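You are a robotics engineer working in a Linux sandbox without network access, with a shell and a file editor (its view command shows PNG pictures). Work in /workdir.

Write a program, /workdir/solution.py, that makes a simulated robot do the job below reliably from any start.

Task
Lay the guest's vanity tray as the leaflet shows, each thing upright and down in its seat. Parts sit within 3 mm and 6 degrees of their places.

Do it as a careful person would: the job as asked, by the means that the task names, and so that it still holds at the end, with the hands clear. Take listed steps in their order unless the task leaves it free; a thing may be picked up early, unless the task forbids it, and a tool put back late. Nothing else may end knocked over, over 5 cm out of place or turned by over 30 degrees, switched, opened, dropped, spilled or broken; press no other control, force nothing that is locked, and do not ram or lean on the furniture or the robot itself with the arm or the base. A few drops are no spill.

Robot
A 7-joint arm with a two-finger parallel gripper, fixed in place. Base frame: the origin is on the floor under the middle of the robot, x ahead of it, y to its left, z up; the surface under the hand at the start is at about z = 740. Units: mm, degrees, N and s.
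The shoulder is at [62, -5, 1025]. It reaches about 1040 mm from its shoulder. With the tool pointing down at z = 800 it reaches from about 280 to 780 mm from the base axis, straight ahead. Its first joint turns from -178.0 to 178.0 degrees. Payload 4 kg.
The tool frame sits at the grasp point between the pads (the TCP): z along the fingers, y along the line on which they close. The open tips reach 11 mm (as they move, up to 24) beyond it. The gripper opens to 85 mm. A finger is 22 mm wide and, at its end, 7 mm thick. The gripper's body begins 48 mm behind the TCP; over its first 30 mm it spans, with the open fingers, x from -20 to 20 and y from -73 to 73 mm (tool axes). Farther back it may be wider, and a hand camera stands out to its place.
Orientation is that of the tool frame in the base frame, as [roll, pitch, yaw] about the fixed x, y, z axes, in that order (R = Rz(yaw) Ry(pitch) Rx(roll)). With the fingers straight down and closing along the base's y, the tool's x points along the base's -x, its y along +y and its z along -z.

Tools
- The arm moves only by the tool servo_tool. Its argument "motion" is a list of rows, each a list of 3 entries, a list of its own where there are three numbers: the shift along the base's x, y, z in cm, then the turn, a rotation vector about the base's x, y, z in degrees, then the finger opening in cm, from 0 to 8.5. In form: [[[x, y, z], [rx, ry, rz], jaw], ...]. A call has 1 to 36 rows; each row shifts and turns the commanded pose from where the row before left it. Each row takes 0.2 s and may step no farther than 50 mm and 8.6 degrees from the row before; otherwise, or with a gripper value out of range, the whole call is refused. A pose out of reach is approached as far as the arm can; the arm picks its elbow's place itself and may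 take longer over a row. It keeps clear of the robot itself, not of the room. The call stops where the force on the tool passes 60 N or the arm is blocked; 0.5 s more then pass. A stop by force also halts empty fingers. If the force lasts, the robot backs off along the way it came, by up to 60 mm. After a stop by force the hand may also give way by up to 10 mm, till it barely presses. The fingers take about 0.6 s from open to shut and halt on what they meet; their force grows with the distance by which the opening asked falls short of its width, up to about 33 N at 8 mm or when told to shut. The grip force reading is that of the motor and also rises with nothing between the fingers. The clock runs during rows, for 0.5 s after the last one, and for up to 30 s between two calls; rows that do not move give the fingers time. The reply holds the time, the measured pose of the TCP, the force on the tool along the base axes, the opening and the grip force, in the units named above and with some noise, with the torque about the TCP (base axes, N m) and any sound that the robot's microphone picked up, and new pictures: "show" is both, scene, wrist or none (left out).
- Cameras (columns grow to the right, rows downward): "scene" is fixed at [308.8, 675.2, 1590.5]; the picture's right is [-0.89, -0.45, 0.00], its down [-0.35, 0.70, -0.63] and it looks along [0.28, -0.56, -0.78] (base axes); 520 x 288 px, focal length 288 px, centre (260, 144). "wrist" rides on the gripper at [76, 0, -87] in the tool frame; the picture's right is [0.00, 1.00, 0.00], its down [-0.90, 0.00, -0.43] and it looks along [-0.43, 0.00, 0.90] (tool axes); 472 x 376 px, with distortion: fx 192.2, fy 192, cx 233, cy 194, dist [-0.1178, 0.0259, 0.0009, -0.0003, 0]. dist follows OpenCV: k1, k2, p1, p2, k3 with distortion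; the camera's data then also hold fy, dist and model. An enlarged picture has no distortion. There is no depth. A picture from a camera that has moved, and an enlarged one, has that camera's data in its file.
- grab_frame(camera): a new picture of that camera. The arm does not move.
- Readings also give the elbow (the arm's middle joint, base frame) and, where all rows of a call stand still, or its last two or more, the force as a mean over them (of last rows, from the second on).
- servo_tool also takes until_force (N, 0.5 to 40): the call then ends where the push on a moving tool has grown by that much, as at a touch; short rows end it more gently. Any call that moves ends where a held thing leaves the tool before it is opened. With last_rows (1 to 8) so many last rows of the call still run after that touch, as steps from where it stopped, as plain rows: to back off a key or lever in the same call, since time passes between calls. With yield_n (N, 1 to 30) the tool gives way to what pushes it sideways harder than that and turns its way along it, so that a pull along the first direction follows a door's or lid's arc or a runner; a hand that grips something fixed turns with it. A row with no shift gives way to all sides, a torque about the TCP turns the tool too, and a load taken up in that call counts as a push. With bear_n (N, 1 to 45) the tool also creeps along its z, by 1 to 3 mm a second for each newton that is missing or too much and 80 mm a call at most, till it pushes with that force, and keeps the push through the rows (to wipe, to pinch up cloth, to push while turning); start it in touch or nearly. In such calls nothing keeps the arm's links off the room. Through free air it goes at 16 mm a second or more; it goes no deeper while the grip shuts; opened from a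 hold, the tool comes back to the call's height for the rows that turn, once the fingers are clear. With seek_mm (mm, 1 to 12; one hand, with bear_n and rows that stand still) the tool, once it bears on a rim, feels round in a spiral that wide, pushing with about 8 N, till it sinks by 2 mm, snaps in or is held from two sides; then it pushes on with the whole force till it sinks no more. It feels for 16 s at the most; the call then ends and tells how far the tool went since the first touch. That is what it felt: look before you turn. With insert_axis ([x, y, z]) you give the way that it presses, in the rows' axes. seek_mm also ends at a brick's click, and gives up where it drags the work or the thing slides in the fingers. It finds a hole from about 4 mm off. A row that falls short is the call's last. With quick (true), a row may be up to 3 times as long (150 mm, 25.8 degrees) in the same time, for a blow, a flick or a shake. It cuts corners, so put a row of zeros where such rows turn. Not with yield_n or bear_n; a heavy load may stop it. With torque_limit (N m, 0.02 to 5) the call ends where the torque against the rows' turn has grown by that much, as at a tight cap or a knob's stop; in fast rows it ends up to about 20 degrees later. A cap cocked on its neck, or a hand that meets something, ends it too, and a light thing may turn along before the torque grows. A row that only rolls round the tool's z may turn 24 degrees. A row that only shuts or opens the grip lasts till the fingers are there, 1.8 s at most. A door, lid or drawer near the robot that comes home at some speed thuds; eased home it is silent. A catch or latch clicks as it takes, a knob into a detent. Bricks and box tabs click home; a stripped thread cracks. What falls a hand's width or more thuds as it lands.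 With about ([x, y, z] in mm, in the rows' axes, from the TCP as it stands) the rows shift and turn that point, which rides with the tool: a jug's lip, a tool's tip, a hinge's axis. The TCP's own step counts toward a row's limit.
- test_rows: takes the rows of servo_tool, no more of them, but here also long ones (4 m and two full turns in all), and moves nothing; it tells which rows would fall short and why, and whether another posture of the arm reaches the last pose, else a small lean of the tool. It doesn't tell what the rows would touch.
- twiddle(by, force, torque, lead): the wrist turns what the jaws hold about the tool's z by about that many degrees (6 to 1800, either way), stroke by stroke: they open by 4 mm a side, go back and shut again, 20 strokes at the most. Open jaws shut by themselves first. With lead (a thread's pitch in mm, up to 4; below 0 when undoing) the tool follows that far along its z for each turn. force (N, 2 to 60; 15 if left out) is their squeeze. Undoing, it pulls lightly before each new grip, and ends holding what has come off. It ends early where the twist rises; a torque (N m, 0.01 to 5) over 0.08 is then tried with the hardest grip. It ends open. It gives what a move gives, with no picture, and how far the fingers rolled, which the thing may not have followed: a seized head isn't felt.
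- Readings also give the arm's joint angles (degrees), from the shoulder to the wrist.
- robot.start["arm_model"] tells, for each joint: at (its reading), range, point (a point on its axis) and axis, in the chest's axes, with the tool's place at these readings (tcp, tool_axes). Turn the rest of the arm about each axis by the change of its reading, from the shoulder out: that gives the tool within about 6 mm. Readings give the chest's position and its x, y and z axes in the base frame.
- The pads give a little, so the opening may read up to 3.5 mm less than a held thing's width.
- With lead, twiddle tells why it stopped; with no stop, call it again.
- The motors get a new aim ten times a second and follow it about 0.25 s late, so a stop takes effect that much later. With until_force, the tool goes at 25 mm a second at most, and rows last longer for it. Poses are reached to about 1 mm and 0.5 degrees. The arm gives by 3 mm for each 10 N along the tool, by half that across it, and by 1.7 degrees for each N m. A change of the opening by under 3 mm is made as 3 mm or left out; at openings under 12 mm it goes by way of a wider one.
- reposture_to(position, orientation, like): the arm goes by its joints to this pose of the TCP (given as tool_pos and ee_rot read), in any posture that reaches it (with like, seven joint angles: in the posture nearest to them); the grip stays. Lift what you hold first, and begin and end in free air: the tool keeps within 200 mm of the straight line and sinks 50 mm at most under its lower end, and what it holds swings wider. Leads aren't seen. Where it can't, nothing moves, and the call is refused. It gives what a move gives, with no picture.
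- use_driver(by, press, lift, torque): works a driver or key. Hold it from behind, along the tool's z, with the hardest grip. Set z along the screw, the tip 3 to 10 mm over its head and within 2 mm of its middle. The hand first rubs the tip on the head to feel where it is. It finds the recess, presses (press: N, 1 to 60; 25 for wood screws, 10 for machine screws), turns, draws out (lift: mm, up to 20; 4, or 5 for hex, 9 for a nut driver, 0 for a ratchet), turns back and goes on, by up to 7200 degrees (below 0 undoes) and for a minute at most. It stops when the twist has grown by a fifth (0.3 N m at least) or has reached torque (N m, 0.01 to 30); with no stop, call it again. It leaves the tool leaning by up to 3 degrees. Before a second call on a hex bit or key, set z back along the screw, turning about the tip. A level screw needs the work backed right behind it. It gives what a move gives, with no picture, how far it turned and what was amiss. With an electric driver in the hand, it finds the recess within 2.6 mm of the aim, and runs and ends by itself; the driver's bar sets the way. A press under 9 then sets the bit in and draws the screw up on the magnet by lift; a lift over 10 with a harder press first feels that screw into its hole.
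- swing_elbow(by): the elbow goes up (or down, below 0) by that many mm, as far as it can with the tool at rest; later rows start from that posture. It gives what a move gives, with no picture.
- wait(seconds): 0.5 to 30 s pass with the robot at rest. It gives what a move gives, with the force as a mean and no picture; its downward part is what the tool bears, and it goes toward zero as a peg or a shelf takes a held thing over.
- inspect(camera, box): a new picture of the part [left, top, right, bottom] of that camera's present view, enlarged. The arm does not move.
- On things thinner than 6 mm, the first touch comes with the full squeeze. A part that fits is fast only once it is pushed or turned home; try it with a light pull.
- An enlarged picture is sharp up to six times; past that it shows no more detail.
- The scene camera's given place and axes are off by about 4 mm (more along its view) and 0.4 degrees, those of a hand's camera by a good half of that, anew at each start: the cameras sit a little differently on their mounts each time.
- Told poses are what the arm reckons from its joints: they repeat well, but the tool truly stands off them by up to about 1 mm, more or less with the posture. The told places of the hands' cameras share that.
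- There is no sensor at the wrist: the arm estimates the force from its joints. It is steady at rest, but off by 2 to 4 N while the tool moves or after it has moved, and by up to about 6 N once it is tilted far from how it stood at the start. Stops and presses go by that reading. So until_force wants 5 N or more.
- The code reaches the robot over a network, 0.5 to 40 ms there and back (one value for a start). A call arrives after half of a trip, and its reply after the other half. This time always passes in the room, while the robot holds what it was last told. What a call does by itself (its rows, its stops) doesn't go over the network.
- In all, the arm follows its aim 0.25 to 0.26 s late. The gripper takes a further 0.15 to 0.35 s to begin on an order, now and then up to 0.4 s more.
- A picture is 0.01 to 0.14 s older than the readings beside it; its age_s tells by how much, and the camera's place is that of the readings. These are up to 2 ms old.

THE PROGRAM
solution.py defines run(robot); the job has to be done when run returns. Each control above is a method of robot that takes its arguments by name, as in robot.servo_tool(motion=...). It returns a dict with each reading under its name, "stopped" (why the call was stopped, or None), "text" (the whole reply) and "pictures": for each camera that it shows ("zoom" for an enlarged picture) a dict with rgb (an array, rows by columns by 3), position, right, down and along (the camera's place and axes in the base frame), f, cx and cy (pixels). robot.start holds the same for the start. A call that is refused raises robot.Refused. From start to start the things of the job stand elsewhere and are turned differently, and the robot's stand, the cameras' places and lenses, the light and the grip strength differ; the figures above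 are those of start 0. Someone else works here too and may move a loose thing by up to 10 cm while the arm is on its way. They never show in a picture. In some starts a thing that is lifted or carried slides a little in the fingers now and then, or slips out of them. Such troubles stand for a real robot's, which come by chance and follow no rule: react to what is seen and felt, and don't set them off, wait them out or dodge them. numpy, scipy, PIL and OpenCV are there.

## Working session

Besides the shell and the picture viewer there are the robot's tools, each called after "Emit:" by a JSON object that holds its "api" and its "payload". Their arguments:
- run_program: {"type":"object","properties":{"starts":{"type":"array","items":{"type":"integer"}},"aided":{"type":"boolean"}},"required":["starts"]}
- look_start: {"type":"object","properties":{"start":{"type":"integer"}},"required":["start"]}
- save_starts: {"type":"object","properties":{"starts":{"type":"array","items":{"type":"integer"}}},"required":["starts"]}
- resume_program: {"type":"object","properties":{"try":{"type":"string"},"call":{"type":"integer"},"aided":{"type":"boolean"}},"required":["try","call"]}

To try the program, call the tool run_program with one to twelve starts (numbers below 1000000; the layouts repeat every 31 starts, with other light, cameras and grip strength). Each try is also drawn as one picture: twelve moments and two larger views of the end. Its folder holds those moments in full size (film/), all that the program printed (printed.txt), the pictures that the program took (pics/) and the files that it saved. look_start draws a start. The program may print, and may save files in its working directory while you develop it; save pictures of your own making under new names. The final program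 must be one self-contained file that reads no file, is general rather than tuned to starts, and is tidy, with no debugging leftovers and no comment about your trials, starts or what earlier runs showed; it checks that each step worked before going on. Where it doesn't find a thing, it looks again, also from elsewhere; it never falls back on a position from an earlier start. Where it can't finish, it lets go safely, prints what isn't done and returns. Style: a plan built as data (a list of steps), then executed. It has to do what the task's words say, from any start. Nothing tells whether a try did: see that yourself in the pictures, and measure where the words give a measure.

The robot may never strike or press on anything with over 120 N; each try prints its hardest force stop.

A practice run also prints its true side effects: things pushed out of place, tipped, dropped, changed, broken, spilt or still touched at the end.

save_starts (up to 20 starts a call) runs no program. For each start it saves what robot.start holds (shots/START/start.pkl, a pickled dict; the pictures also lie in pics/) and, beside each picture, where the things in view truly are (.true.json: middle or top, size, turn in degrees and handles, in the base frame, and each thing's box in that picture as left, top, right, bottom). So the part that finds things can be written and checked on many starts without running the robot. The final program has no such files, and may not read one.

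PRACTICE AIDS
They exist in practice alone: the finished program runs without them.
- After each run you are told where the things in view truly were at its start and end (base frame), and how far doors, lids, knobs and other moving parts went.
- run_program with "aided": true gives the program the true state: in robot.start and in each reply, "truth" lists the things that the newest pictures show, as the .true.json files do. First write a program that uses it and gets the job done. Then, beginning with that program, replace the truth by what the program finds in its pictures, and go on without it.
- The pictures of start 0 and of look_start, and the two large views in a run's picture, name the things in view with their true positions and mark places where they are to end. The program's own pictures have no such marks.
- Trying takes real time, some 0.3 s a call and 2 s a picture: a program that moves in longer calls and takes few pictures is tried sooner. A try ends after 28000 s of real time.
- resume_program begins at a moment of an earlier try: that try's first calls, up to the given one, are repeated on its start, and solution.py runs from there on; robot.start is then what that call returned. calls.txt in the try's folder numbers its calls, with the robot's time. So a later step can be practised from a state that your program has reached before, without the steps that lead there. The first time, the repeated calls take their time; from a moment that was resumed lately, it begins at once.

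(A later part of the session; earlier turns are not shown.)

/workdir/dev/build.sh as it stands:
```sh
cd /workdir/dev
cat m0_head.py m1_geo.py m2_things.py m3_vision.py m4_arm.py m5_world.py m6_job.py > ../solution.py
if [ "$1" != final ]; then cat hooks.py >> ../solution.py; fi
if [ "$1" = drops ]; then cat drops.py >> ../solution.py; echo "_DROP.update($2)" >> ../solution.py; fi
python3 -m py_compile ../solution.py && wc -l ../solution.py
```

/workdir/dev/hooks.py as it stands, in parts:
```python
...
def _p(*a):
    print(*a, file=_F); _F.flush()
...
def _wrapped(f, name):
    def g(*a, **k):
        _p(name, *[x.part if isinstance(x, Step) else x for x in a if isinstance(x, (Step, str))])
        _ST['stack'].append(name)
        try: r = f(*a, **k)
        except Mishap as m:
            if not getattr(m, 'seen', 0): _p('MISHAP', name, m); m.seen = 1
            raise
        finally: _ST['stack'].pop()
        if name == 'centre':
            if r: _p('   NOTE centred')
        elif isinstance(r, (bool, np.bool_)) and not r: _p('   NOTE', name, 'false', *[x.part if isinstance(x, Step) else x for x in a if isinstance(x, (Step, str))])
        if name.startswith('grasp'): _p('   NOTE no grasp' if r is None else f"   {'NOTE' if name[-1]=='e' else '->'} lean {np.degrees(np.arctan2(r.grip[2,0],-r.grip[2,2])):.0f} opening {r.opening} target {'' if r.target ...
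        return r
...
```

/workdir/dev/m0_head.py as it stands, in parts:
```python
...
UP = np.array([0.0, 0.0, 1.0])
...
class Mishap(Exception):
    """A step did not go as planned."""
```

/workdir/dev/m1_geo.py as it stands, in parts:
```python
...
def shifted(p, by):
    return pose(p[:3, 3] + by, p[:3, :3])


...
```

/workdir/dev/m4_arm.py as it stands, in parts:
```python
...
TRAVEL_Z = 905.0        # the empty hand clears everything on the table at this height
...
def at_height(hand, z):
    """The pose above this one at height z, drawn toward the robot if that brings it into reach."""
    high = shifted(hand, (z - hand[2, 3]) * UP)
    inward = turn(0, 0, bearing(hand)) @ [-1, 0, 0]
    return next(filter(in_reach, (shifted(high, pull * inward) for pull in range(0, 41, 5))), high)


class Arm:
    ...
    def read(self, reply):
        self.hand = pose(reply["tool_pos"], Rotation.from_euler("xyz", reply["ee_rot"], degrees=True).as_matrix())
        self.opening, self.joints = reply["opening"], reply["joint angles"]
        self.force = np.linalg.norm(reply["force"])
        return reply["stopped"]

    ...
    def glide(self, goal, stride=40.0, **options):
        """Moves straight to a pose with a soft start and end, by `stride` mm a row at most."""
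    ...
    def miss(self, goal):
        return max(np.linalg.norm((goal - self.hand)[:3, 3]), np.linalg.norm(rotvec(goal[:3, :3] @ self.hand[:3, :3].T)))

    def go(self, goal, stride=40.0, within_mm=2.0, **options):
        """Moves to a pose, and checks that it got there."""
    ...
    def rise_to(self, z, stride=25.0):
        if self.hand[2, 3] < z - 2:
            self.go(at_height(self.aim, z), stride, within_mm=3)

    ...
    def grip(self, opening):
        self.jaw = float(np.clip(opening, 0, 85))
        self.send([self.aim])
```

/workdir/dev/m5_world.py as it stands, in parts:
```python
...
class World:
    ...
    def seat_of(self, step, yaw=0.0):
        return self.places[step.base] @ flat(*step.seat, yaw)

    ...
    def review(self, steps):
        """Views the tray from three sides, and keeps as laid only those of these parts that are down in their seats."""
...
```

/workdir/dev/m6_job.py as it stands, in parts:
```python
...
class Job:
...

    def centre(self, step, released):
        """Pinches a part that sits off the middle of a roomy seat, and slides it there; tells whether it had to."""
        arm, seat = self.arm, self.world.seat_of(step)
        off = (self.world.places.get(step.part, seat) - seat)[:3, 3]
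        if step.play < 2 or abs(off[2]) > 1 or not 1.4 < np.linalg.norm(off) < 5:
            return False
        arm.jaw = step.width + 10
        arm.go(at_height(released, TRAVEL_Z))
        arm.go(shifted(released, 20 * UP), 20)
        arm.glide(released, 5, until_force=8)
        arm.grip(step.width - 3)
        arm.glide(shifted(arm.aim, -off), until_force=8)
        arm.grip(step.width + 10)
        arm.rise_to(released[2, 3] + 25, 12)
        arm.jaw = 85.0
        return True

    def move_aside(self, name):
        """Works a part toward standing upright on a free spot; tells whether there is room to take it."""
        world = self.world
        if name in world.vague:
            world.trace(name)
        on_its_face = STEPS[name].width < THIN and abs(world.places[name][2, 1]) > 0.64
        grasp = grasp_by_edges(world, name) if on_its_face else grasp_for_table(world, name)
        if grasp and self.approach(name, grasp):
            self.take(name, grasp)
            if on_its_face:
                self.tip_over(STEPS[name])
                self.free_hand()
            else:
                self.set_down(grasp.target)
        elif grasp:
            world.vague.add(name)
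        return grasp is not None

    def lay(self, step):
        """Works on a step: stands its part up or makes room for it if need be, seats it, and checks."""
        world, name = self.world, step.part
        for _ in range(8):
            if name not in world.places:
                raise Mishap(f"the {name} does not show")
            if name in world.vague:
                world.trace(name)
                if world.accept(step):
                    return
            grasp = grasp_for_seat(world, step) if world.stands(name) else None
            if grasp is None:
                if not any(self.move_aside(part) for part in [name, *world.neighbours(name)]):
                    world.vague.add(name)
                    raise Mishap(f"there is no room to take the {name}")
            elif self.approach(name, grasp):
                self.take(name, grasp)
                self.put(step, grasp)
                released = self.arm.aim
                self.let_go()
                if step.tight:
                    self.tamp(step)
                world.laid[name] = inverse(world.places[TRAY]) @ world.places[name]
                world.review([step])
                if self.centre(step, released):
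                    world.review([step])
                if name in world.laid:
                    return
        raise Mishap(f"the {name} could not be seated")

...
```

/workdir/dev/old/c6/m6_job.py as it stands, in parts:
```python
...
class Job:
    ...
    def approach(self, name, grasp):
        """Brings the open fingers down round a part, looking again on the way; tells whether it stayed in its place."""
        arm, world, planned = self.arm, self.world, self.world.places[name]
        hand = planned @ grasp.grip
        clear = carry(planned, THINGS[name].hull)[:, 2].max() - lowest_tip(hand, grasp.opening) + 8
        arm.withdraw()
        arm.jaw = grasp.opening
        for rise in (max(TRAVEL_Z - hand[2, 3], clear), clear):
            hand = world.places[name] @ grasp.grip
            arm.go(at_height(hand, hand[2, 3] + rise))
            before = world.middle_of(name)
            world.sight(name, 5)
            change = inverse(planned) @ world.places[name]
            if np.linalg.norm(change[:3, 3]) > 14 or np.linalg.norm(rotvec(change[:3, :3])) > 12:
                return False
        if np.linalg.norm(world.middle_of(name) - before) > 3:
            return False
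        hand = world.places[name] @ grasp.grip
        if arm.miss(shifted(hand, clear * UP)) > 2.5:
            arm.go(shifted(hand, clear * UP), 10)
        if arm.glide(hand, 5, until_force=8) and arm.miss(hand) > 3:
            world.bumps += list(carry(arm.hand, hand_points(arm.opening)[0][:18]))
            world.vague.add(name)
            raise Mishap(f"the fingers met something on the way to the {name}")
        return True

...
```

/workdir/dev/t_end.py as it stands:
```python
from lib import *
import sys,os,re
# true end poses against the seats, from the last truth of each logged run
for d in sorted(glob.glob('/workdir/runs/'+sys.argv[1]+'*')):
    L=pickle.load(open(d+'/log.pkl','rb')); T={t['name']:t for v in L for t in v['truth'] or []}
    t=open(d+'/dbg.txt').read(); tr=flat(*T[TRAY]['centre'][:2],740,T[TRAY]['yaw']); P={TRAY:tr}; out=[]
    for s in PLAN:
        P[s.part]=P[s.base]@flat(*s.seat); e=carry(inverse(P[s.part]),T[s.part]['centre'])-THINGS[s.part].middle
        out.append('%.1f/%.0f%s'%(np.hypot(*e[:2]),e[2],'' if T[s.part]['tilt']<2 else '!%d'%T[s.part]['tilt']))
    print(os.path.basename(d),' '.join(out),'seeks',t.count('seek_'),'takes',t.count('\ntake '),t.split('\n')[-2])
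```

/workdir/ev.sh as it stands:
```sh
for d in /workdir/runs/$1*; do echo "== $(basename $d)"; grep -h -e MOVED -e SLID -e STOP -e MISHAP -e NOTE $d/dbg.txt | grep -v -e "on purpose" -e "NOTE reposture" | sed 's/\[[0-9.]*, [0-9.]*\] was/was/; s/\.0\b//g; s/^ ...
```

```bash
cd /workdir; sed -i 's/world.sight(name, 5)/world.sight(name)/' dev/m6_job.py; for s in 139 126; do awk '/^put guest soap/{p=1} /^lay lotion/{p=0} p' runs/029_start$s/dbg.txt | grep -v -e "pic" -e "fit vanity tray (3" | sed 's/J[-0-9,]* *//; s/fit guest soap/fs/; s/\.0\b//g' | cut -c1-150 | head -44; echo; done
```

```text
put guest soap
  #61 t=114 6 [722.9, 408.5, 830.6] [-179.7, -30.1, -19.3] F [-0.7, 2.9, 0] op 42 
      TRUTH guest soap [730, 406, 807] yaw -109 tilt 0 [791, 823] was [731, 406, 760]
  #62 t=116 11 [722.9, 159.7, 830.7] [-180, -30.2, 16.1] F [1.4, 0.6, -1.5] op 42 
      TRUTH guest soap [730, 162, 807] yaw -74 tilt 0 [791, 823] was [730, 406, 807]
      fs (1.2, 0.6, 0.6, 0, 0, 0.3) q=0.94/0.72 [729.5, 160.6, 791.1] yaw 106.2 tilt 0.1 by [-0, -1, 0.3]
      fs (3, 0.6, 5, 0, 0, 0.3) q=0.94/0.72 [729.4, 160.6, 791] yaw 106.2 tilt 0.1 by [-0.1, -1, 4.2]
      fs (4, 1, 6, 1, 6, 1) q=0.95/0.77 [728.2, 160.3, 790.8] yaw 106.2 tilt 3.9 by [-1.3, -1.3, 8]
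      fit vanity tray (2, 2, 0, 0, 0, 0.7) q=0.95/0.75 [694.3, 97.5, 740] yaw -74 tilt 0 by [-1.5, -0.6, 0]
  #64 t=118 6 until=10 [721.7, 159.5, 812.5] [-180, -30.1, 16] F [2, 0.4, -0.3] op 42 
      TRUTH guest soap [729, 161, 789] yaw -74 tilt 0 [773, 805] was [730, 162, 807]
      fs (1.2, 0.6, 0.6, 0, 0, 0.3) q=0.96/0.81 [728.3, 160.5, 773.1] yaw 106.2 tilt 0.1 by [0.1, -0.9, 0.5]
      fs (3, 0.6, 5, 0, 0, 0.3) q=0.96/0.81 [728.3, 160.5, 773.1] yaw 106.2 tilt 0.1 by [0.1, -0.9, 4.5]
      fs (4, 1, 6, 1, 6, 1) q=0.97/0.81 [729.3, 160.1, 773.4] yaw 107 tilt 2.7 by [1, -1.3, 8.8]
      fit vanity tray (2, 2, 0, 0, 0, 0.7) q=0.93/0.72 [694.6, 97.7, 740] yaw -74 tilt 0 by [0.3, 0.1, 0]
  #66 t=121 10 until=8 [722.8, 159, 794.8] [-180, -30.1, 16.1] F [1.5, 1.2, -1.1] op 42 
      TRUTH guest soap [730, 161, 771] yaw -74 tilt 0 [755, 787] was [729, 161, 789]
let_sink
  #67 t=122 1 [722.8, 159, 794.9] [-180, -30.1, 16] F [1.5, 1.5, -0.3] op 48 
      TRUTH guest soap [730, 161, 766] yaw -74 tilt 0 [750, 782] was [730, 161, 771]
  #68 t=124 1 [722.8, 159, 795] [-180, -30.1, 16] F [1.3, 0.8, -0.2] op 42 
let_go
  #69 t=124 1 [722.8, 159, 795] [-180, -30.1, 16] F [1.6, 1.3, 0] op 52.4 
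  #70 t=126 4 [722.9, 158.7, 820.2] [-180, -30.2, 16] F [1.8, 1.8, -0.7] op 52.4 
review
  #71 t=128 6 [722.4, 159, 904.9] [-180, -30.2, 16] F [1.3, -0.7, 0.6] op 85.2 
  #72 t=131 16 [695.2, 136.8, 904.6] [180, 0.3, 88.7] F [-0.2, -0.3, -0.6] op 85.2 
  #74 t=134 13 [733, 105.5, 903.9] [-179.9, 0.2, 8.7] F [-0.2, -0.6, -0.6] op 85.2 
  #76 t=138 13 [707.6, 61, 905.1] [-179.7, 0.2, -71.1] F [0.1, 0.6, -0.2] op 85.2 
seated guest soap
      fs (1.4, 1.4, 0, 0, 0, 1) q=0.91/0.76 [730.1, 162, 750] yaw -74.1 tilt 0 by [-0.1, 1.5, 0]
      fs (3, 3, 4, 4, 4, 2) q=0.95/0.84 [730.1, 162.8, 750] yaw -74.1 tilt 2.8 by [-0.2, 2.3, -3]
centre guest soap
  #78 t=142 18 [721.7, 159.2, 905.1] [-179.9, -30, 15.9] F [1.3, 0.4, 1.2] op 52.4 
  #79 t=144 7 [722.2, 158.9, 813.9] [-179.9, -29.9, 15.9] F [1.3, 1, -0.3] op 52.4 
  #80 t=146 6 until=8 [722, 158.9, 795.2] [-179.9, -29.9, 15.9] F [1.9, 0.7, -0.3] op 52.4 
  #81 t=147 1 [721.9, 159, 795.2] [180, -29.9, 16] F [2.2, 0.7, -0.2] op 42 
  #82 t=148 1 until=8 [722.5, 157.7, 795.3] [-179.9, -29.9, 15.9] F [1.5, 1.4, -0.1] op 42 
  #83 t=149 1 [722.5, 157.7, 795.3] [-179.9, -29.9, 15.9] F [1.7, 1.1, -0.3] op 52.4 
  #84 t=150 4 [722.9, 157.2, 820.3] [-179.9, -29.9, 15.9] F [1.6, 0.5, 0.1] op 52.4 
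   NOTE centred
review
  #85 t=152 6 [722.1, 157, 905.1] [-179.9, -30.2, 15.9] F [1.7, 1, 1.8] op 85.2 
  #86 t=156 16 [695.9, 136, 904.6] [179.9, -0.2, 88.5] F [-0.5, -0.9, 0.5] op 85.2 

put guest soap
  #61 t=113 6 [593.8, 454.6, 838.5] [-180, -0.1, -8.8] F [-0.1, 2.8, 1.1] op 41.9 
      TRUTH guest soap [594, 455, 816] yaw -99 tilt 0 [800, 833] was [598, 458, 760]
  #62 t=116 12 [603, 196.9, 837.5] [-179.8, -0.1, -7.8] F [-0.2, 1.1, -0.6] op 41.9 
      TRUTH guest soap [603, 197, 815] yaw -98 tilt 0 [799, 832] was [594, 455, 816]
      fs (1.2, 0.6, 0.6, 0, 0, 0.3) q=0.91/0.71 [602.8, 197.1, 799.5] yaw 82.1 tilt 0.2 by [0.2, -0, 0.2]
      fs (3, 0.6, 5, 0, 0, 0.3) q=0.91/0.71 [602.8, 197.1, 799.5] yaw 82.1 tilt 0.2 by [0.2, -0, 4.2]
      fs (4, 1, 6, 1, 6, 1) q=0.95/0.76 [602.8, 196.7, 799.6] yaw 82.3 tilt 0.6 by [0.2, -0.3, 8.3]
      fit vanity tray (2, 2, 0, 0, 0, 0.7) q=0.90/0.63 [544, 154.2, 740] yaw -98.1 tilt 0 by [-0, 0, 0]
  #64 t=118 8 until=10 [602.6, 196.4, 812.2] [-179.9, -0.1, -7.8] F [0.7, 0.9, -0.1] op 41.9 
      TRUTH guest soap [603, 196, 790] yaw -98 tilt 0 [774, 806] was [603, 197, 815]
      fs (1.2, 0.6, 0.6, 0, 0, 0.3) q=0.95/0.83 [602.4, 196.7, 774.4] yaw 82.3 tilt 0.1 by [0.1, 0.2, 0.4]
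      fs (3, 0.6, 5, 0, 0, 0.3) q=0.95/0.84 [602.4, 196.7, 774.4] yaw 82.3 tilt 0.1 by [0.1, 0.2, 4.4]
      fs (4, 1, 6, 1, 6, 1) q=0.95/0.84 [602.4, 196.6, 774.4] yaw 82.3 tilt 0.2 by [0.2, 0.1, 8.4]
      fit vanity tray (2, 2, 0, 0, 0, 0.7) q=0.84/0.59 [543.8, 154.4, 740] yaw -98.2 tilt 0 by [-0.2, 0.2, 0]
  #66 t=121 10 until=8 [602.6, 196.8, 792.8] [-179.8, -0.1, -7.8] F [-0.2, 1.4, -0.6] op 41.9 
      TRUTH guest soap [603, 197, 771] yaw -98 tilt 0 [755, 787] was [603, 196, 790]
let_sink
  #67 t=122 1 [602.7, 196.8, 792.7] [-179.8, -0.2, -8.3] F [0.3, 1.7, 0.5] op 48 
      TRUTH guest soap [604, 197, 766] yaw -98 tilt 0 [750, 782] was [603, 197, 771]
  #68 t=123 1 [602.7, 196.8, 792.8] [-179.8, -0.2, -8.3] F [0.4, 1.6, -0.1] op 41.9 
let_go
  #69 t=124 1 [602.7, 196.8, 792.8] [-179.8, -0.2, -8.3] F [0.5, 1.6, -0.3] op 52.5 
  #70 t=125 4 [601.9, 196.8, 817.5] [-179.8, -0.2, -8.3] F [-0.1, -0.4, 0.3] op 52.5 
review
  #71 t=127 6 [602.2, 196.4, 905.4] [-179.7, -0.3, -8.3] F [-0.5, 1.6, -1.2] op 85.1 
  #72 t=130 10 [561.5, 120, 904.3] [179.7, 0.1, -62.1] F [-0.4, 1.1, -0.4] op 85.1 
  #74 t=133 13 [581.8, 166.3, 904.5] [179.7, 0.1, 17.9] F [-1.1, 1.6, 0.6] op 85.1 
  #76 t=136 13 [540, 192.1, 904.7] [179.9, -0.3, 97.7] F [-0.1, 0.9, -0.1] op 85.1 
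seated guest soap
      fs (1.4, 1.4, 0, 0, 0, 1) q=0.93/0.78 [603.6, 196.7, 750] yaw -98.4 tilt 0 by [1.9, 0.5, 0]
      fs (3, 3, 4, 4, 4, 2) q=0.93/0.80 [603.8, 196.8, 750.4] yaw -98.4 tilt 0.7 by [2.1, 0.7, -2.6]
centre guest soap
  #78 t=141 17 [602.2, 196.6, 904.6] [-180, -0.1, -8.1] F [0, 1.8, 1.2] op 52.5 
  #79 t=142 7 [601.7, 197.1, 811.9] [179.9, -0.1, -8] F [0.9, 2, 2.4] op 52.5 
  #80 t=144 6 until=8 [602.3, 197.3, 793] [179.9, -0.1, -8] F [-0.2, 1.9, 2.4] op 52.5 
  #81 t=145 1 [602.3, 197.2, 793.4] [-179.8, -0.2, -8] F [0.8, 1.8, 0.9] op 41.9 
  #82 t=146 1 until=8 [600, 196.2, 793.2] [-179.9, -0.2, -8] F [-0.4, 1, 1] op 41.9 
      TRUTH guest soap [602, 196, 766] yaw -98 tilt 0 [750, 782] was [604, 197, 766]
  #83 t=147 1 [600, 196.2, 793.1] [-179.9, -0.2, -8] F [-0.2, 0.9, 1.1] op 52.5 
  #84 t=148 4 [599.9, 196.6, 818] [-179.8, -0.3, -8] F [0, 1.4, -0.9] op 52.5 
   NOTE centred
review
  #85 t=150 6 [600.4, 196.3, 905.5] [-179.8, -0.3, -8] F [-1.5, 2.4, -0.9] op 85.1 
```

```bash
cd /workdir/dev; python3 - <<'E'
s=open('m6_job.py').read()
a=s[s.index("    def centre(self, step, released):"):s.index("    def move_aside(self, name):")]
b='''    def centre(self, step, released):
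        """While a part sits off the middle of a roomy seat, pinches it, slides it there, and looks again."""
        arm, world = self.arm, self.world
        for _ in range(3):
            seat = world.seat_of(step)
            off = (world.places.get(step.part, seat) - seat)[:3, 3]
            if step.play < 2 or abs(off[2]) > 1 or not 1.2 < np.linalg.norm(off) < 5:
                return
            arm.jaw = step.width + 10
            arm.go(at_height(released, TRAVEL_Z))
            arm.go(shifted(released, 20 * UP), 20)
            if arm.glide(released, 5, until_force=8) and arm.miss(released) > 3:
                raise Mishap(f"the fingers met something on the way to the {step.part}")
            arm.grip(step.width - 3)
            arm.glide(shifted(arm.aim, -off), until_force=8)
            released = arm.aim
            arm.grip(step.width + 10)
            arm.rise_to(released[2, 3] + 25, 12)
            arm.jaw = 85.0
            world.review([step])

'''
s=s.replace(a,b)
a='''                if self.centre(step, released):
                    world.review([step])
'''
assert a in s; s=s.replace(a,'''                self.centre(step, released)
''')
open('m6_job.py','w').write(s)
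h=open('hooks.py').read()
h=h.replace("""            if r: _p('   NOTE centred')""","""            if _ST['n'] > n0: _p('   NOTE centred', _ST['n'] - n0, 'calls')""").replace("        _ST['stack'].append(name)\n","        _ST['stack'].append(name); n0 = _ST['n']\n")
open('hooks.py','w').write(h)
E
grep -n "sight(" m*.py; bash build.sh
```

```text
m5_world.py:200:    def sight(self, name):
m6_job.py:157:            world.sight(name)
1718 ../solution.py
```

Emit:
{"api": "run_program", "payload": {"starts": [124,125,127,129,131,133,136,138,140,142,143,155], "aided": true}}

```text
start 124: the program ran to its end; ended at 465 s after 271 calls; force stops 0; side effects: none; picture: runs/030_start124/film.png
truly, at the start (base frame, mm): vanity tray middle [605.0, 93.0, 751.0], turned -94.0 degrees; divider strip middle [574.0, 299.0, 762.0], turned 172.0 degrees; soap rest middle [526.0, 396.0, 756.0], turned -98.0 degrees; guest soap middle [645.0, 380.0, 760.0], turned -98.0 degrees; lotion miniature middle [583.0, -189.0, 785.0], turned -93.0 degrees; cotton jar middle [664.0, -287.0, 780.0], turned -93.0 degrees; jar stopper middle [574.0, -282.0, 759.0], turned -93.0 degrees; pumice stone middle [507.0, -222.0, 758.0], turned -93.0 degrees; rinsing cup middle [668.0, -193.0, 786.0], turned -93.0 degrees; jar parts tray middle [591.0, -236.0, 746.0], turned -93.0 degrees
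truly, at the end (base frame, mm): vanity tray middle [608.0, 94.0, 751.0], turned -94.0 degrees; divider strip middle [601.0, 94.0, 764.0], turned -94.0 degrees; soap rest middle [662.0, 140.0, 758.0], turned -94.0 degrees; guest soap middle [662.0, 140.0, 766.0], turned -94.0 degrees; lotion miniature middle [659.0, 87.0, 787.0], turned -82.0 degrees; cotton jar middle [654.0, 31.0, 782.0], turned -7.0 degrees; jar stopper middle [654.0, 32.0, 825.0], turned -72.0 degrees; pumice stone middle [548.0, 57.0, 760.0], turned 86.0 degrees; rinsing cup middle [556.0, 148.0, 788.0], turned 73.0 degrees; jar parts tray middle [591.0, -236.0, 746.0], turned -93.0 degrees; soap parts tray middle [581.0, 353.0, 748.0], turned -98.0 degrees
Trouble: the part slipped out of the fingers.
The tray is laid.

start 125: the program ran to its end; ended at 354 s after 207 calls; force stops 0; side effects: none; picture: runs/030_start125/film.png
truly, at the start (base frame, mm): vanity tray middle [609.0, 213.0, 751.0], turned -89.0 degrees; divider strip middle [555.0, 433.0, 762.0], turned 170.0 degrees; soap rest middle [512.0, 532.0, 756.0], turned -100.0 degrees; guest soap middle [630.0, 511.0, 760.0], turned -100.0 degrees; lotion miniature middle [594.0, -26.0, 785.0], turned -79.0 degrees; cotton jar middle [696.0, -102.0, 780.0], turned -79.0 degrees; jar stopper middle [607.0, -119.0, 759.0], turned -79.0 degrees; pumice stone middle [528.0, -77.0, 758.0], turned -79.0 degrees; rinsing cup middle [677.0, -10.0, 786.0], turned -79.0 degrees; jar parts tray middle [613.0, -70.0, 746.0], turned -79.0 degrees
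truly, at the end (base frame, mm): vanity tray middle [610.0, 213.0, 751.0], turned -89.0 degrees; divider strip middle [603.0, 213.0, 764.0], turned -89.0 degrees; soap rest middle [660.0, 264.0, 758.0], turned -89.0 degrees; guest soap middle [659.0, 263.0, 766.0], turned -89.0 degrees; lotion miniature middle [662.0, 211.0, 787.0], turned -77.0 degrees; cotton jar middle [663.0, 155.0, 782.0], turned -18.0 degrees; jar stopper middle [663.0, 155.0, 825.0], turned -47.0 degrees; pumice stone middle [556.0, 171.0, 760.0], turned 91.0 degrees; rinsing cup middle [554.0, 261.0, 788.0], turned -47.0 degrees; soap parts tray middle [565.0, 487.0, 748.0], turned -100.0 degrees; jar parts tray middle [613.0, -70.0, 746.0], turned -79.0 degrees
The tray is laid.

start 127: the program ran to its end; ended at 344 s after 198 calls; force stops 0; side effects: none; picture: runs/030_start127/film.png
truly, at the start (base frame, mm): vanity tray middle [639.0, 122.0, 751.0], turned -85.0 degrees; divider strip middle [615.0, 351.0, 762.0], turned 178.0 degrees; soap rest middle [558.0, 443.0, 756.0], turned -92.0 degrees; guest soap middle [678.0, 438.0, 760.0], turned -92.0 degrees; lotion miniature middle [675.0, -144.0, 785.0], turned -84.0 degrees; cotton jar middle [769.0, -230.0, 780.0], turned -84.0 degrees; jar stopper middle [679.0, -238.0, 759.0], turned -84.0 degrees; pumice stone middle [604.0, -189.0, 758.0], turned -84.0 degrees; rinsing cup middle [760.0, -136.0, 786.0], turned -84.0 degrees; jar parts tray middle [690.0, -190.0, 746.0], turned -84.0 degrees
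truly, at the end (base frame, mm): vanity tray middle [639.0, 122.0, 751.0], turned -85.0 degrees; divider strip middle [632.0, 121.0, 764.0], turned -85.0 degrees; soap rest middle [686.0, 177.0, 758.0], turned -85.0 degrees; guest soap middle [685.0, 177.0, 766.0], turned -85.0 degrees; lotion miniature middle [691.0, 123.0, 787.0], turned -64.0 degrees; cotton jar middle [695.0, 68.0, 782.0], turned 10.0 degrees; jar stopper middle [695.0, 69.0, 825.0], turned -63.0 degrees; pumice stone middle [587.0, 76.0, 760.0], turned 95.0 degrees; rinsing cup middle [578.0, 166.0, 788.0], turned -50.0 degrees; soap parts tray middle [617.0, 406.0, 748.0], turned -92.0 degrees
The tray is laid.

start 129: the program ran to its end; ended at 350 s after 208 calls; force stops 0; side effects: none; picture: runs/030_start129/film.png
truly, at the start (base frame, mm): vanity tray middle [605.0, 103.0, 751.0], turned -74.0 degrees; divider strip middle [573.0, 298.0, 762.0], turned 178.0 degrees; soap rest middle [517.0, 390.0, 756.0], turned -92.0 degrees; guest soap middle [637.0, 386.0, 760.0], turned -92.0 degrees; lotion miniature middle [569.0, -168.0, 785.0], turned -79.0 degrees; cotton jar middle [671.0, -244.0, 780.0], turned -79.0 degrees; jar stopper middle [583.0, -262.0, 759.0], turned -79.0 degrees; pumice stone middle [503.0, -219.0, 758.0], turned -79.0 degrees; rinsing cup middle [653.0, -152.0, 786.0], turned -79.0 degrees; soap parts tray middle [575.0, 353.0, 748.0], turned -92.0 degrees
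truly, at the end (base frame, mm): vanity tray middle [607.0, 103.0, 751.0], turned -74.0 degrees; divider strip middle [600.0, 101.0, 764.0], turned 106.0 degrees; soap rest middle [642.0, 166.0, 758.0], turned -74.0 degrees; guest soap middle [642.0, 165.0, 766.0], turned -74.0 degrees; lotion miniature middle [657.0, 115.0, 787.0], turned -48.0 degrees; cotton jar middle [673.0, 60.0, 782.0], turned -78.0 degrees; jar stopper middle [672.0, 61.0, 825.0], turned -47.0 degrees; pumice stone middle [564.0, 48.0, 760.0], turned -74.0 degrees; rinsing cup middle [540.0, 136.0, 788.0], turned -48.0 degrees; jar parts tray middle [588.0, -213.0, 746.0], turned -79.0 degrees; soap parts tray middle [575.0, 353.0, 748.0], turned -92.0 degrees
The tray is laid.

start 131: the program ran to its end; ended at 352 s after 205 calls; force stops 0; side effects: none; picture: runs/030_start131/film.png
truly, at the start (base frame, mm): vanity tray middle [585.0, 190.0, 751.0], turned -92.0 degrees; divider strip middle [588.0, 374.0, 762.0], turned -177.0 degrees; soap rest middle [524.0, 460.0, 756.0], turned -87.0 degrees; guest soap middle [644.0, 466.0, 760.0], turned -87.0 degrees; lotion miniature middle [593.0, -29.0, 785.0], turned -87.0 degrees; cotton jar middle [684.0, -117.0, 780.0], turned -87.0 degrees; jar stopper middle [594.0, -123.0, 759.0], turned -87.0 degrees; pumice stone middle [521.0, -70.0, 758.0], turned -87.0 degrees; rinsing cup middle [678.0, -24.0, 786.0], turned -87.0 degrees; jar parts tray middle [606.0, -75.0, 746.0], turned -87.0 degrees
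truly, at the end (base frame, mm): vanity tray middle [586.0, 190.0, 751.0], turned -92.0 degrees; divider strip middle [579.0, 190.0, 764.0], turned -92.0 degrees; soap rest middle [639.0, 239.0, 758.0], turned -92.0 degrees; guest soap middle [640.0, 239.0, 766.0], turned -93.0 degrees; lotion miniature middle [638.0, 186.0, 787.0], turned -89.0 degrees; cotton jar middle [636.0, 129.0, 782.0], turned -44.0 degrees; jar stopper middle [635.0, 129.0, 825.0], turned -60.0 degrees; pumice stone middle [529.0, 151.0, 760.0], turned 87.0 degrees; rinsing cup middle [533.0, 242.0, 788.0], turned -59.0 degrees; soap parts tray middle [586.0, 428.0, 748.0], turned -87.0 degrees; jar parts tray middle [606.0, -75.0, 746.0], turned -87.0 degrees
The tray is laid.

start 133: the program ran to its end; ended at 372 s after 218 calls; force stops 0; side effects: none; picture: runs/030_start133/film.png
truly, at the start (base frame, mm): vanity tray middle [608.0, 221.0, 751.0], turned -99.0 degrees; divider strip middle [578.0, 463.0, 762.0], turned -174.0 degrees; soap rest middle [510.0, 547.0, 756.0], turned -84.0 degrees; guest soap middle [629.0, 559.0, 760.0], turned -84.0 degrees; lotion miniature middle [611.0, -5.0, 785.0], turned -106.0 degrees; cotton jar middle [668.0, -119.0, 780.0], turned -106.0 degrees; jar stopper middle [581.0, -94.0, 759.0], turned -106.0 degrees; pumice stone middle [529.0, -21.0, 758.0], turned -106.0 degrees; rinsing cup middle [693.0, -28.0, 786.0], turned -106.0 degrees; jar parts tray middle [608.0, -53.0, 746.0], turned -106.0 degrees
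truly, at the end (base frame, mm): vanity tray middle [608.0, 221.0, 751.0], turned -99.0 degrees; divider strip middle [602.0, 223.0, 764.0], turned -99.0 degrees; soap rest middle [667.0, 263.0, 758.0], turned -99.0 degrees; guest soap middle [666.0, 263.0, 766.0], turned -99.0 degrees; lotion miniature middle [659.0, 210.0, 787.0], turned -70.0 degrees; cotton jar middle [651.0, 155.0, 782.0], turned -99.0 degrees; jar stopper middle [651.0, 155.0, 825.0], turned -70.0 degrees; pumice stone middle [547.0, 189.0, 760.0], turned -99.0 degrees; rinsing cup middle [562.0, 279.0, 788.0], turned -69.0 degrees; jar parts tray middle [608.0, -53.0, 746.0], turned -106.0 degrees; soap parts tray middle [573.0, 518.0, 748.0], turned -84.0 degrees
The tray is laid.

start 136: the program ran to its end; ended at 395 s after 226 calls; force stops 0; side effects: none; picture: runs/030_start136/film.png
truly, at the start (base frame, mm): vanity tray middle [543.0, 135.0, 751.0], turned -88.0 degrees; divider strip middle [498.0, 335.0, 762.0], turned -169.0 degrees; soap rest middle [422.0, 411.0, 756.0], turned -79.0 degrees; guest soap middle [540.0, 435.0, 760.0], turned -79.0 degrees; lotion miniature middle [541.0, -86.0, 785.0], turned -86.0 degrees; cotton jar middle [633.0, -174.0, 780.0], turned -86.0 degrees; jar stopper middle [543.0, -180.0, 759.0], turned -86.0 degrees; pumice stone middle [469.0, -128.0, 758.0], turned -86.0 degrees; rinsing cup middle [626.0, -80.0, 786.0], turned -86.0 degrees; jar parts tray middle [555.0, -132.0, 746.0], turned -86.0 degrees
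truly, at the end (base frame, mm): vanity tray middle [544.0, 135.0, 751.0], turned -88.0 degrees; divider strip middle [537.0, 135.0, 764.0], turned -89.0 degrees; soap rest middle [594.0, 187.0, 758.0], turned -88.0 degrees; guest soap middle [595.0, 186.0, 766.0], turned -89.0 degrees; lotion miniature middle [596.0, 133.0, 787.0], turned -70.0 degrees; cotton jar middle [598.0, 78.0, 782.0], turned -9.0 degrees; jar stopper middle [598.0, 78.0, 825.0], turned -70.0 degrees; pumice stone middle [489.0, 92.0, 760.0], turned 91.0 degrees; rinsing cup middle [487.0, 183.0, 788.0], turned -55.0 degrees; jar parts tray middle [555.0, -132.0, 746.0], turned -86.0 degrees; soap parts tray middle [488.0, 388.0, 748.0], turned -79.0 degrees; vanity tray leaflet middle [885.0, 191.0, 873.0], turned -73.0 degrees
Trouble: the part slipped out of the fingers.
The tray is laid.

start 138: the program ran to its end; ended at 362 s after 212 calls; force stops 0; side effects: none; picture: runs/030_start138/film.png
truly, at the start (base frame, mm): vanity tray middle [587.0, 120.0, 751.0], turned -94.0 degrees; divider strip middle [551.0, 305.0, 762.0], turned 179.0 degrees; soap rest middle [493.0, 395.0, 756.0], turned -91.0 degrees; guest soap middle [613.0, 394.0, 760.0], turned -91.0 degrees; lotion miniature middle [610.0, -104.0, 785.0], turned -80.0 degrees; cotton jar middle [709.0, -183.0, 780.0], turned -80.0 degrees; jar stopper middle [621.0, -198.0, 759.0], turned -80.0 degrees; pumice stone middle [542.0, -153.0, 758.0], turned -80.0 degrees; rinsing cup middle [694.0, -90.0, 786.0], turned -80.0 degrees; jar parts tray middle [627.0, -149.0, 746.0], turned -80.0 degrees
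truly, at the end (base frame, mm): vanity tray middle [587.0, 120.0, 751.0], turned -94.0 degrees; divider strip middle [581.0, 121.0, 764.0], turned -94.0 degrees; soap rest middle [642.0, 168.0, 758.0], turned -94.0 degrees; guest soap middle [641.0, 168.0, 766.0], turned -94.0 degrees; lotion miniature middle [639.0, 114.0, 787.0], turned -69.0 degrees; cotton jar middle [635.0, 59.0, 782.0], turned -8.0 degrees; jar stopper middle [636.0, 59.0, 825.0], turned -55.0 degrees; pumice stone middle [529.0, 81.0, 760.0], turned 86.0 degrees; rinsing cup middle [535.0, 175.0, 788.0], turned -39.0 degrees; soap parts tray middle [552.0, 360.0, 748.0], turned -91.0 degrees; jar parts tray middle [627.0, -149.0, 746.0], turned -80.0 degrees
The tray is laid.

start 140: the program ran to its end; ended at 347 s after 199 calls; force stops 0; side effects: none; picture: runs/030_start140/film.png
truly, at the start (base frame, mm): vanity tray middle [636.0, 104.0, 751.0], turned -90.0 degrees; divider strip middle [587.0, 319.0, 762.0], turned 158.0 degrees; soap rest middle [565.0, 425.0, 756.0], turned -112.0 degrees; guest soap middle [676.0, 380.0, 760.0], turned -112.0 degrees; lotion miniature middle [674.0, -170.0, 785.0], turned -94.0 degrees; cotton jar middle [752.0, -269.0, 780.0], turned -94.0 degrees; jar stopper middle [663.0, -264.0, 759.0], turned -94.0 degrees; pumice stone middle [596.0, -202.0, 758.0], turned -94.0 degrees; rinsing cup middle [758.0, -176.0, 786.0], turned -94.0 degrees; soap parts tray middle [608.0, 370.0, 748.0], turned -112.0 degrees
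truly, at the end (base frame, mm): vanity tray middle [637.0, 104.0, 751.0], turned -89.0 degrees; divider strip middle [630.0, 104.0, 764.0], turned -89.0 degrees; soap rest middle [687.0, 155.0, 758.0], turned -89.0 degrees; guest soap middle [688.0, 155.0, 766.0], turned -89.0 degrees; lotion miniature middle [688.0, 102.0, 787.0], turned -63.0 degrees; cotton jar middle [689.0, 45.0, 782.0], turned -3.0 degrees; jar stopper middle [689.0, 45.0, 825.0], turned -63.0 degrees; pumice stone middle [582.0, 62.0, 760.0], turned 91.0 degrees; rinsing cup middle [581.0, 153.0, 788.0], turned -62.0 degrees; jar parts tray middle [681.0, -218.0, 746.0], turned -94.0 degrees; soap parts tray middle [608.0, 370.0, 748.0], turned -112.0 degrees
The tray is laid.

start 142: the program ran to its end; ended at 387 s after 227 calls; force stops 0; side effects: none; picture: runs/030_start142/film.png
truly, at the start (base frame, mm): vanity tray middle [649.0, 85.0, 751.0], turned -81.0 degrees; divider strip middle [629.0, 317.0, 762.0], turned -166.0 degrees; soap rest middle [549.0, 389.0, 756.0], turned -76.0 degrees; guest soap middle [665.0, 419.0, 760.0], turned -76.0 degrees; lotion miniature middle [649.0, -129.0, 785.0], turned -84.0 degrees; cotton jar middle [744.0, -213.0, 780.0], turned -84.0 degrees; jar stopper middle [655.0, -223.0, 759.0], turned -84.0 degrees; pumice stone middle [579.0, -174.0, 758.0], turned -84.0 degrees; rinsing cup middle [734.0, -119.0, 786.0], turned -84.0 degrees; jar parts tray middle [665.0, -174.0, 746.0], turned -84.0 degrees
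truly, at the end (base frame, mm): vanity tray middle [650.0, 85.0, 751.0], turned -81.0 degrees; divider strip middle [643.0, 83.0, 764.0], turned 99.0 degrees; soap rest middle [692.0, 143.0, 758.0], turned -81.0 degrees; guest soap middle [692.0, 143.0, 766.0], turned -81.0 degrees; lotion miniature middle [701.0, 91.0, 787.0], turned -60.0 degrees; cotton jar middle [710.0, 35.0, 782.0], turned 6.0 degrees; jar stopper middle [710.0, 34.0, 825.0], turned -60.0 degrees; pumice stone middle [602.0, 35.0, 760.0], turned -81.0 degrees; rinsing cup middle [587.0, 126.0, 788.0], turned -60.0 degrees; jar parts tray middle [665.0, -174.0, 746.0], turned -84.0 degrees; soap parts tray middle [616.0, 370.0, 748.0], turned -76.0 degrees
Trouble: the part slipped out of the fingers.
The tray is laid.

start 143: the program ran to its end; ended at 352 s after 205 calls; force stops 0; side effects: none; picture: runs/030_start143/film.png
truly, at the start (base frame, mm): vanity tray middle [647.0, 138.0, 751.0], turned -97.0 degrees; divider strip middle [651.0, 356.0, 762.0], turned -171.0 degrees; soap rest middle [579.0, 436.0, 756.0], turned -81.0 degrees; guest soap middle [697.0, 454.0, 760.0], turned -81.0 degrees; lotion miniature middle [644.0, -126.0, 785.0], turned -104.0 degrees; cotton jar middle [703.0, -238.0, 780.0], turned -104.0 degrees; jar stopper middle [615.0, -215.0, 759.0], turned -104.0 degrees; pumice stone middle [562.0, -143.0, 758.0], turned -104.0 degrees; rinsing cup middle [726.0, -147.0, 786.0], turned -104.0 degrees; soap parts tray middle [643.0, 411.0, 748.0], turned -81.0 degrees
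truly, at the end (base frame, mm): vanity tray middle [648.0, 139.0, 751.0], turned -97.0 degrees; divider strip middle [641.0, 140.0, 764.0], turned -97.0 degrees; soap rest middle [705.0, 182.0, 758.0], turned -97.0 degrees; guest soap middle [705.0, 182.0, 766.0], turned -95.0 degrees; lotion miniature middle [699.0, 130.0, 787.0], turned -96.0 degrees; cotton jar middle [692.0, 75.0, 782.0], turned -79.0 degrees; jar stopper middle [692.0, 75.0, 825.0], turned -82.0 degrees; pumice stone middle [587.0, 105.0, 760.0], turned 83.0 degrees; rinsing cup middle [599.0, 196.0, 788.0], turned -66.0 degrees; soap parts tray middle [643.0, 411.0, 748.0], turned -81.0 degrees
The tray is laid.

start 155: the program ran to its end; ended at 350 s after 202 calls; force stops 0; side effects: none; picture: runs/030_start155/film.png
truly, at the start (base frame, mm): vanity tray middle [605.0, 93.0, 751.0], turned -94.0 degrees; divider strip middle [573.0, 299.0, 762.0], turned 172.0 degrees; soap rest middle [526.0, 396.0, 756.0], turned -98.0 degrees; guest soap middle [645.0, 380.0, 760.0], turned -98.0 degrees; lotion miniature middle [583.0, -188.0, 785.0], turned -93.0 degrees; cotton jar middle [664.0, -286.0, 780.0], turned -93.0 degrees; jar stopper middle [574.0, -282.0, 759.0], turned -93.0 degrees; pumice stone middle [507.0, -222.0, 758.0], turned -93.0 degrees; rinsing cup middle [668.0, -192.0, 786.0], turned -93.0 degrees; jar parts tray middle [591.0, -236.0, 746.0], turned -93.0 degrees
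truly, at the end (base frame, mm): vanity tray middle [606.0, 93.0, 751.0], turned -94.0 degrees; divider strip middle [599.0, 93.0, 764.0], turned -94.0 degrees; soap rest middle [660.0, 140.0, 758.0], turned -94.0 degrees; guest soap middle [659.0, 140.0, 766.0], turned -94.0 degrees; lotion miniature middle [657.0, 87.0, 787.0], turned -82.0 degrees; cotton jar middle [653.0, 30.0, 782.0], turned -5.0 degrees; jar stopper middle [653.0, 31.0, 825.0], turned -70.0 degrees; pumice stone middle [548.0, 55.0, 760.0], turned 86.0 degrees; rinsing cup middle [554.0, 147.0, 788.0], turned -66.0 degrees; jar parts tray middle [591.0, -236.0, 746.0], turned -93.0 degrees; soap parts tray middle [581.0, 353.0, 748.0], turned -98.0 degrees
The tray is laid.
```

```bash
cd /workdir/dev; python3 t_end.py 030; cd ..; bash ev.sh 030 9 | grep -v "^==.*xx"
```

```text
030_start124 0.5/0 0.5/0 0.5/0 0.6/0 1.0/0 0.9/0 1.6/0 0.4/-0 seeks 0 takes 10 END cpu 62.8
030_start125 0.1/0 0.2/0 1.4/0 1.0/0 1.0/0 1.0/0 1.6/0 1.3/-0 seeks 0 takes 8 END cpu 43.0
030_start127 0.4/0 0.9/0 0.9/0 1.0/0 0.3/0 1.3/0 0.7/0 1.3/-0 seeks 0 takes 8 END cpu 41.1
030_start129 0.3/0 0.9/0 0.3/0 0.8/0 0.8/0 0.7/0 1.1/0 0.7/-0 seeks 0 takes 8 END cpu 42.9
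030_start131 0.2/0 0.9/0 1.5/0 1.4/0 1.1/0 0.3/0 1.1/0 1.2/-0 seeks 0 takes 8 END cpu 43.6
030_start133 1.3/0 1.0/0 0.6/0 1.1/0 1.9/0 1.9/0 1.1/0 1.5/-0 seeks 0 takes 8 END cpu 42.5
030_start136 0.2/0 0.8/0 1.9/0 1.2/0 1.0/0 1.0/0 1.1/0 0.7/-0 seeks 0 takes 9 END cpu 52.6
030_start138 1.1/0 1.8/0 1.7/0 1.4/0 1.9/0 2.6/0 1.3/0 1.3/-0 seeks 0 takes 8 END cpu 43.1
030_start140 0.1/0 0.2/0 0.9/0 0.1/0 0.9/0 0.9/0 1.0/0 0.9/-0 seeks 0 takes 8 END cpu 41.5
030_start142 0.9/0 0.8/0 0.8/0 1.0/0 0.5/0 0.8/0 0.8/0 0.4/-0 seeks 0 takes 9 END cpu 52.2
030_start143 0.2/0 0.5/0 0.5/0 0.8/0 1.0/0 1.0/0 0.9/0 0.7/-0 seeks 0 takes 8 END cpu 42.8
030_start155 0.5/0 0.8/0 1.5/0 0.6/0 0.6/0 0.5/0 0.8/0 0.4/-0 seeks 0 takes 8 END cpu 43.6
== 030_start124
SLID pumice stone [-1.5, 1.3, 4.2] tilt 1 was 0
STOP stopped in row 7: the held thing left the tool
MISHAP put the part slipped out of the fingers
MOVED rinsing cup [772, -55, 768] yaw -164 tilt 90 was [665, -98, 774]
NOTE seated false rinsing cup
NOTE lean 60 opening 80 target [570, -235, 744] yaw 20.3 tilt 0
SLID rinsing cup [2.1, -1.6, 1.2] tilt 2 was 90
== 030_start125
SLID guest soap [-1, -0.7, 4.2] tilt 1 was 0
== 030_start127
== 030_start129
MOVED guest soap [578, 375, 760] yaw -93 tilt 0 was [637, 386, 760]
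NOTE approach false guest soap
MOVED guest soap [556, 371, 760] yaw -93 tilt 0 was [578, 375, 760]
NOTE approach false guest soap
== 030_start131
MOVED jar stopper [634, 129, 828] yaw -60 tilt 7 was [636, 129, 829]
== 030_start133
SLID divider strip [-0.4, 0.4, 4] tilt 0 was 0
NOTE centred 14 calls
== 030_start136
STOP stopped in row 6: the held thing left the tool
MISHAP put the part slipped out of the fingers
NOTE seated false soap rest
SLID jar stopper [-0.9, 0.3, 3.3] tilt 3 was 0
== 030_start138
NOTE centred 14 calls
== 030_start140
== 030_start142
STOP stopped in row 5: the held thing left the tool
MISHAP put the part slipped out of the fingers
NOTE seated false soap rest
SLID soap rest [-0.7, -0.1, 6.6] tilt 1 was 0
SLID pumice stone [0.1, -0.2, 3.9] tilt 0 was 0
== 030_start143
MOVED cotton jar [675, -213, 780] yaw -103 tilt 0 was [703, -238, 780]
NOTE approach false cotton jar
NOTE approach false pumice stone
== 030_start155
SLID guest soap [-0.4, 0.1, 3] tilt 1 was 0
SLID jar stopper [-1.1, 1, 2.8] tilt 1 was 0
```

```bash
cd /workdir; grep -n "spot pumice" runs/030_start143/dbg.txt | head -8 | cut -c1-120; awk '/^lay pumice/{p=1} /^take pumice/{p=0} p' runs/030_start143/dbg.txt | sed 's/J[-0-9,]* *//; s/\.0\b//g' | cut -c1-150 | head -30
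```

```text
25:      spot pumice stone 1.77 [560.9, -140.4, 737.2] yaw 75.0 tilt 0.0
26:      spot pumice stone 1.37 [766.9, -204.8, 744.0] yaw 25.5 tilt 0.0
34:      spot pumice stone 1.77 [560.9, -140.4, 737.2] yaw 75.0 tilt 0.0
35:      spot pumice stone 1.37 [766.9, -204.8, 744.0] yaw 25.5 tilt 0.0
lay pumice stone
grasp_for_seat pumice stone
   -> lean 0 opening 60 target [587.8, 104.8, 746] yaw -96.7 tilt 0
approach pumice stone
  #152 t=264 9 [561.4, -140.6, 904.5] [-179.8, 0.3, -104.8] F [0.8, 1.3, 0.3] op 60.5 
  #153 pic 50
      fit pumice stone (5, 5, 0, 0, 0, 5) q=0.90/0.64 [562.3, -138.2, 737.2] yaw 75.7 tilt 0 by [1.4, 2.3, 0]
      fit pumice stone (5, 5, 0, 0, 0, 5) q=0.90/0.64 [562.3, -138.2, 737.2] yaw 75.7 tilt 0 by [-0.1, 2.7, 0]
      fit pumice stone (3, 3, 0, 0, 0, 3) q=0.72/0.48 [562.6, -137.1, 744] yaw 76.3 tilt 0 by [0.2, 1.1, 0]
  #154 t=266 4 [563.1, -136.8, 797.5] [179.8, 0.2, -104] F [0.5, 2.5, 1.5] op 60.5 
  #155 pic 51
      fit pumice stone (5, 5, 0, 0, 0, 5) q=0.94/0.62 [561.5, -140.9, 744] yaw 75.4 tilt 0 by [-1.1, -3.8, 0]
      fit pumice stone (5, 5, 0, 0, 0, 5) q=0.94/0.62 [561.5, -140.9, 744] yaw 75.4 tilt 0 by [0.3, 1.6, 0]
   NOTE approach false pumice stone
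grasp_for_seat pumice stone
   -> lean 0 opening 60 target [587.8, 104.8, 746] yaw -96.7 tilt 0
approach pumice stone
  #156 t=268 7 [562.8, -137.3, 905.2] [179.8, 0.2, -104] F [0.2, 1.7, -0.8] op 60.5 
  #157 t=269 1 [562, -140.3, 905.4] [179.8, -0.3, -104.5] F [-0.1, 1.2, 0.1] op 60.5 
  #158 pic 52
      fit pumice stone (5, 5, 0, 0, 0, 5) q=0.81/0.53 [561.3, -141.4, 744] yaw 76.1 tilt 0 by [-0.1, -0.5, 0]
      fit pumice stone (5, 5, 0, 0, 0, 5) q=0.81/0.53 [561.3, -141.4, 744] yaw 76.1 tilt 0 by [-0.1, -0.5, 0]
  #159 t=271 4 [561.5, -141.5, 797.6] [-179.8, -0.3, -104] F [-0.7, 1.1, 0.9] op 60.5 
  #160 pic 53
      fit pumice stone (5, 5, 0, 0, 0, 5) q=0.94/0.61 [561.9, -141.1, 744] yaw 75.3 tilt 0 by [0.5, 0.4, 0]
      fit pumice stone (5, 5, 0, 0, 0, 5) q=0.94/0.61 [561.9, -141.1, 744] yaw 75.3 tilt 0 by [0.5, 0.4, 0]
  #161 t=273 7 until=8 [561.9, -141, 777.6] [-179.8, 0.2, -104.5] F [0, 0.9, 1.6] op 60.5 
```

```bash
cd /workdir; mkdir -p dev/old/c7; cp dev/m*.py dev/old/c7/; bash dev/build.sh final; python3 - <<'E'
import ast,re,collections
src=open('/workdir/solution.py').read(); t=ast.parse(src)
names=[n.name for n in ast.walk(t) if isinstance(n,(ast.FunctionDef,ast.ClassDef))]+[x.id for n in t.body if isinstance(n,ast.Assign) for tg in n.targets for x in ast.walk(tg) if isinstance(x,ast.Name)]
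print('used once:',[n for n in set(names) if len(re.findall(r'\b'+n+r'\b',src))<2])
print('longest line',max(map(len,src.split('\n')))); print([l.strip() for l in src.split('\n') if 'print(' in l])
print(re.findall(r'truth|pickle|\bopen\(|debug|TODO',src))
E
md5sum solution.py
```

```text
1632 ../solution.py
used once: []
longest line 124
['print(f"Trouble: {mishap}.")', 'print(f"Not laid: {\', \'.join(undone)}." if undone else "The tray is laid.")']
[]
4b0b0201ad1deb5e9998db911f35f750  solution.py
```

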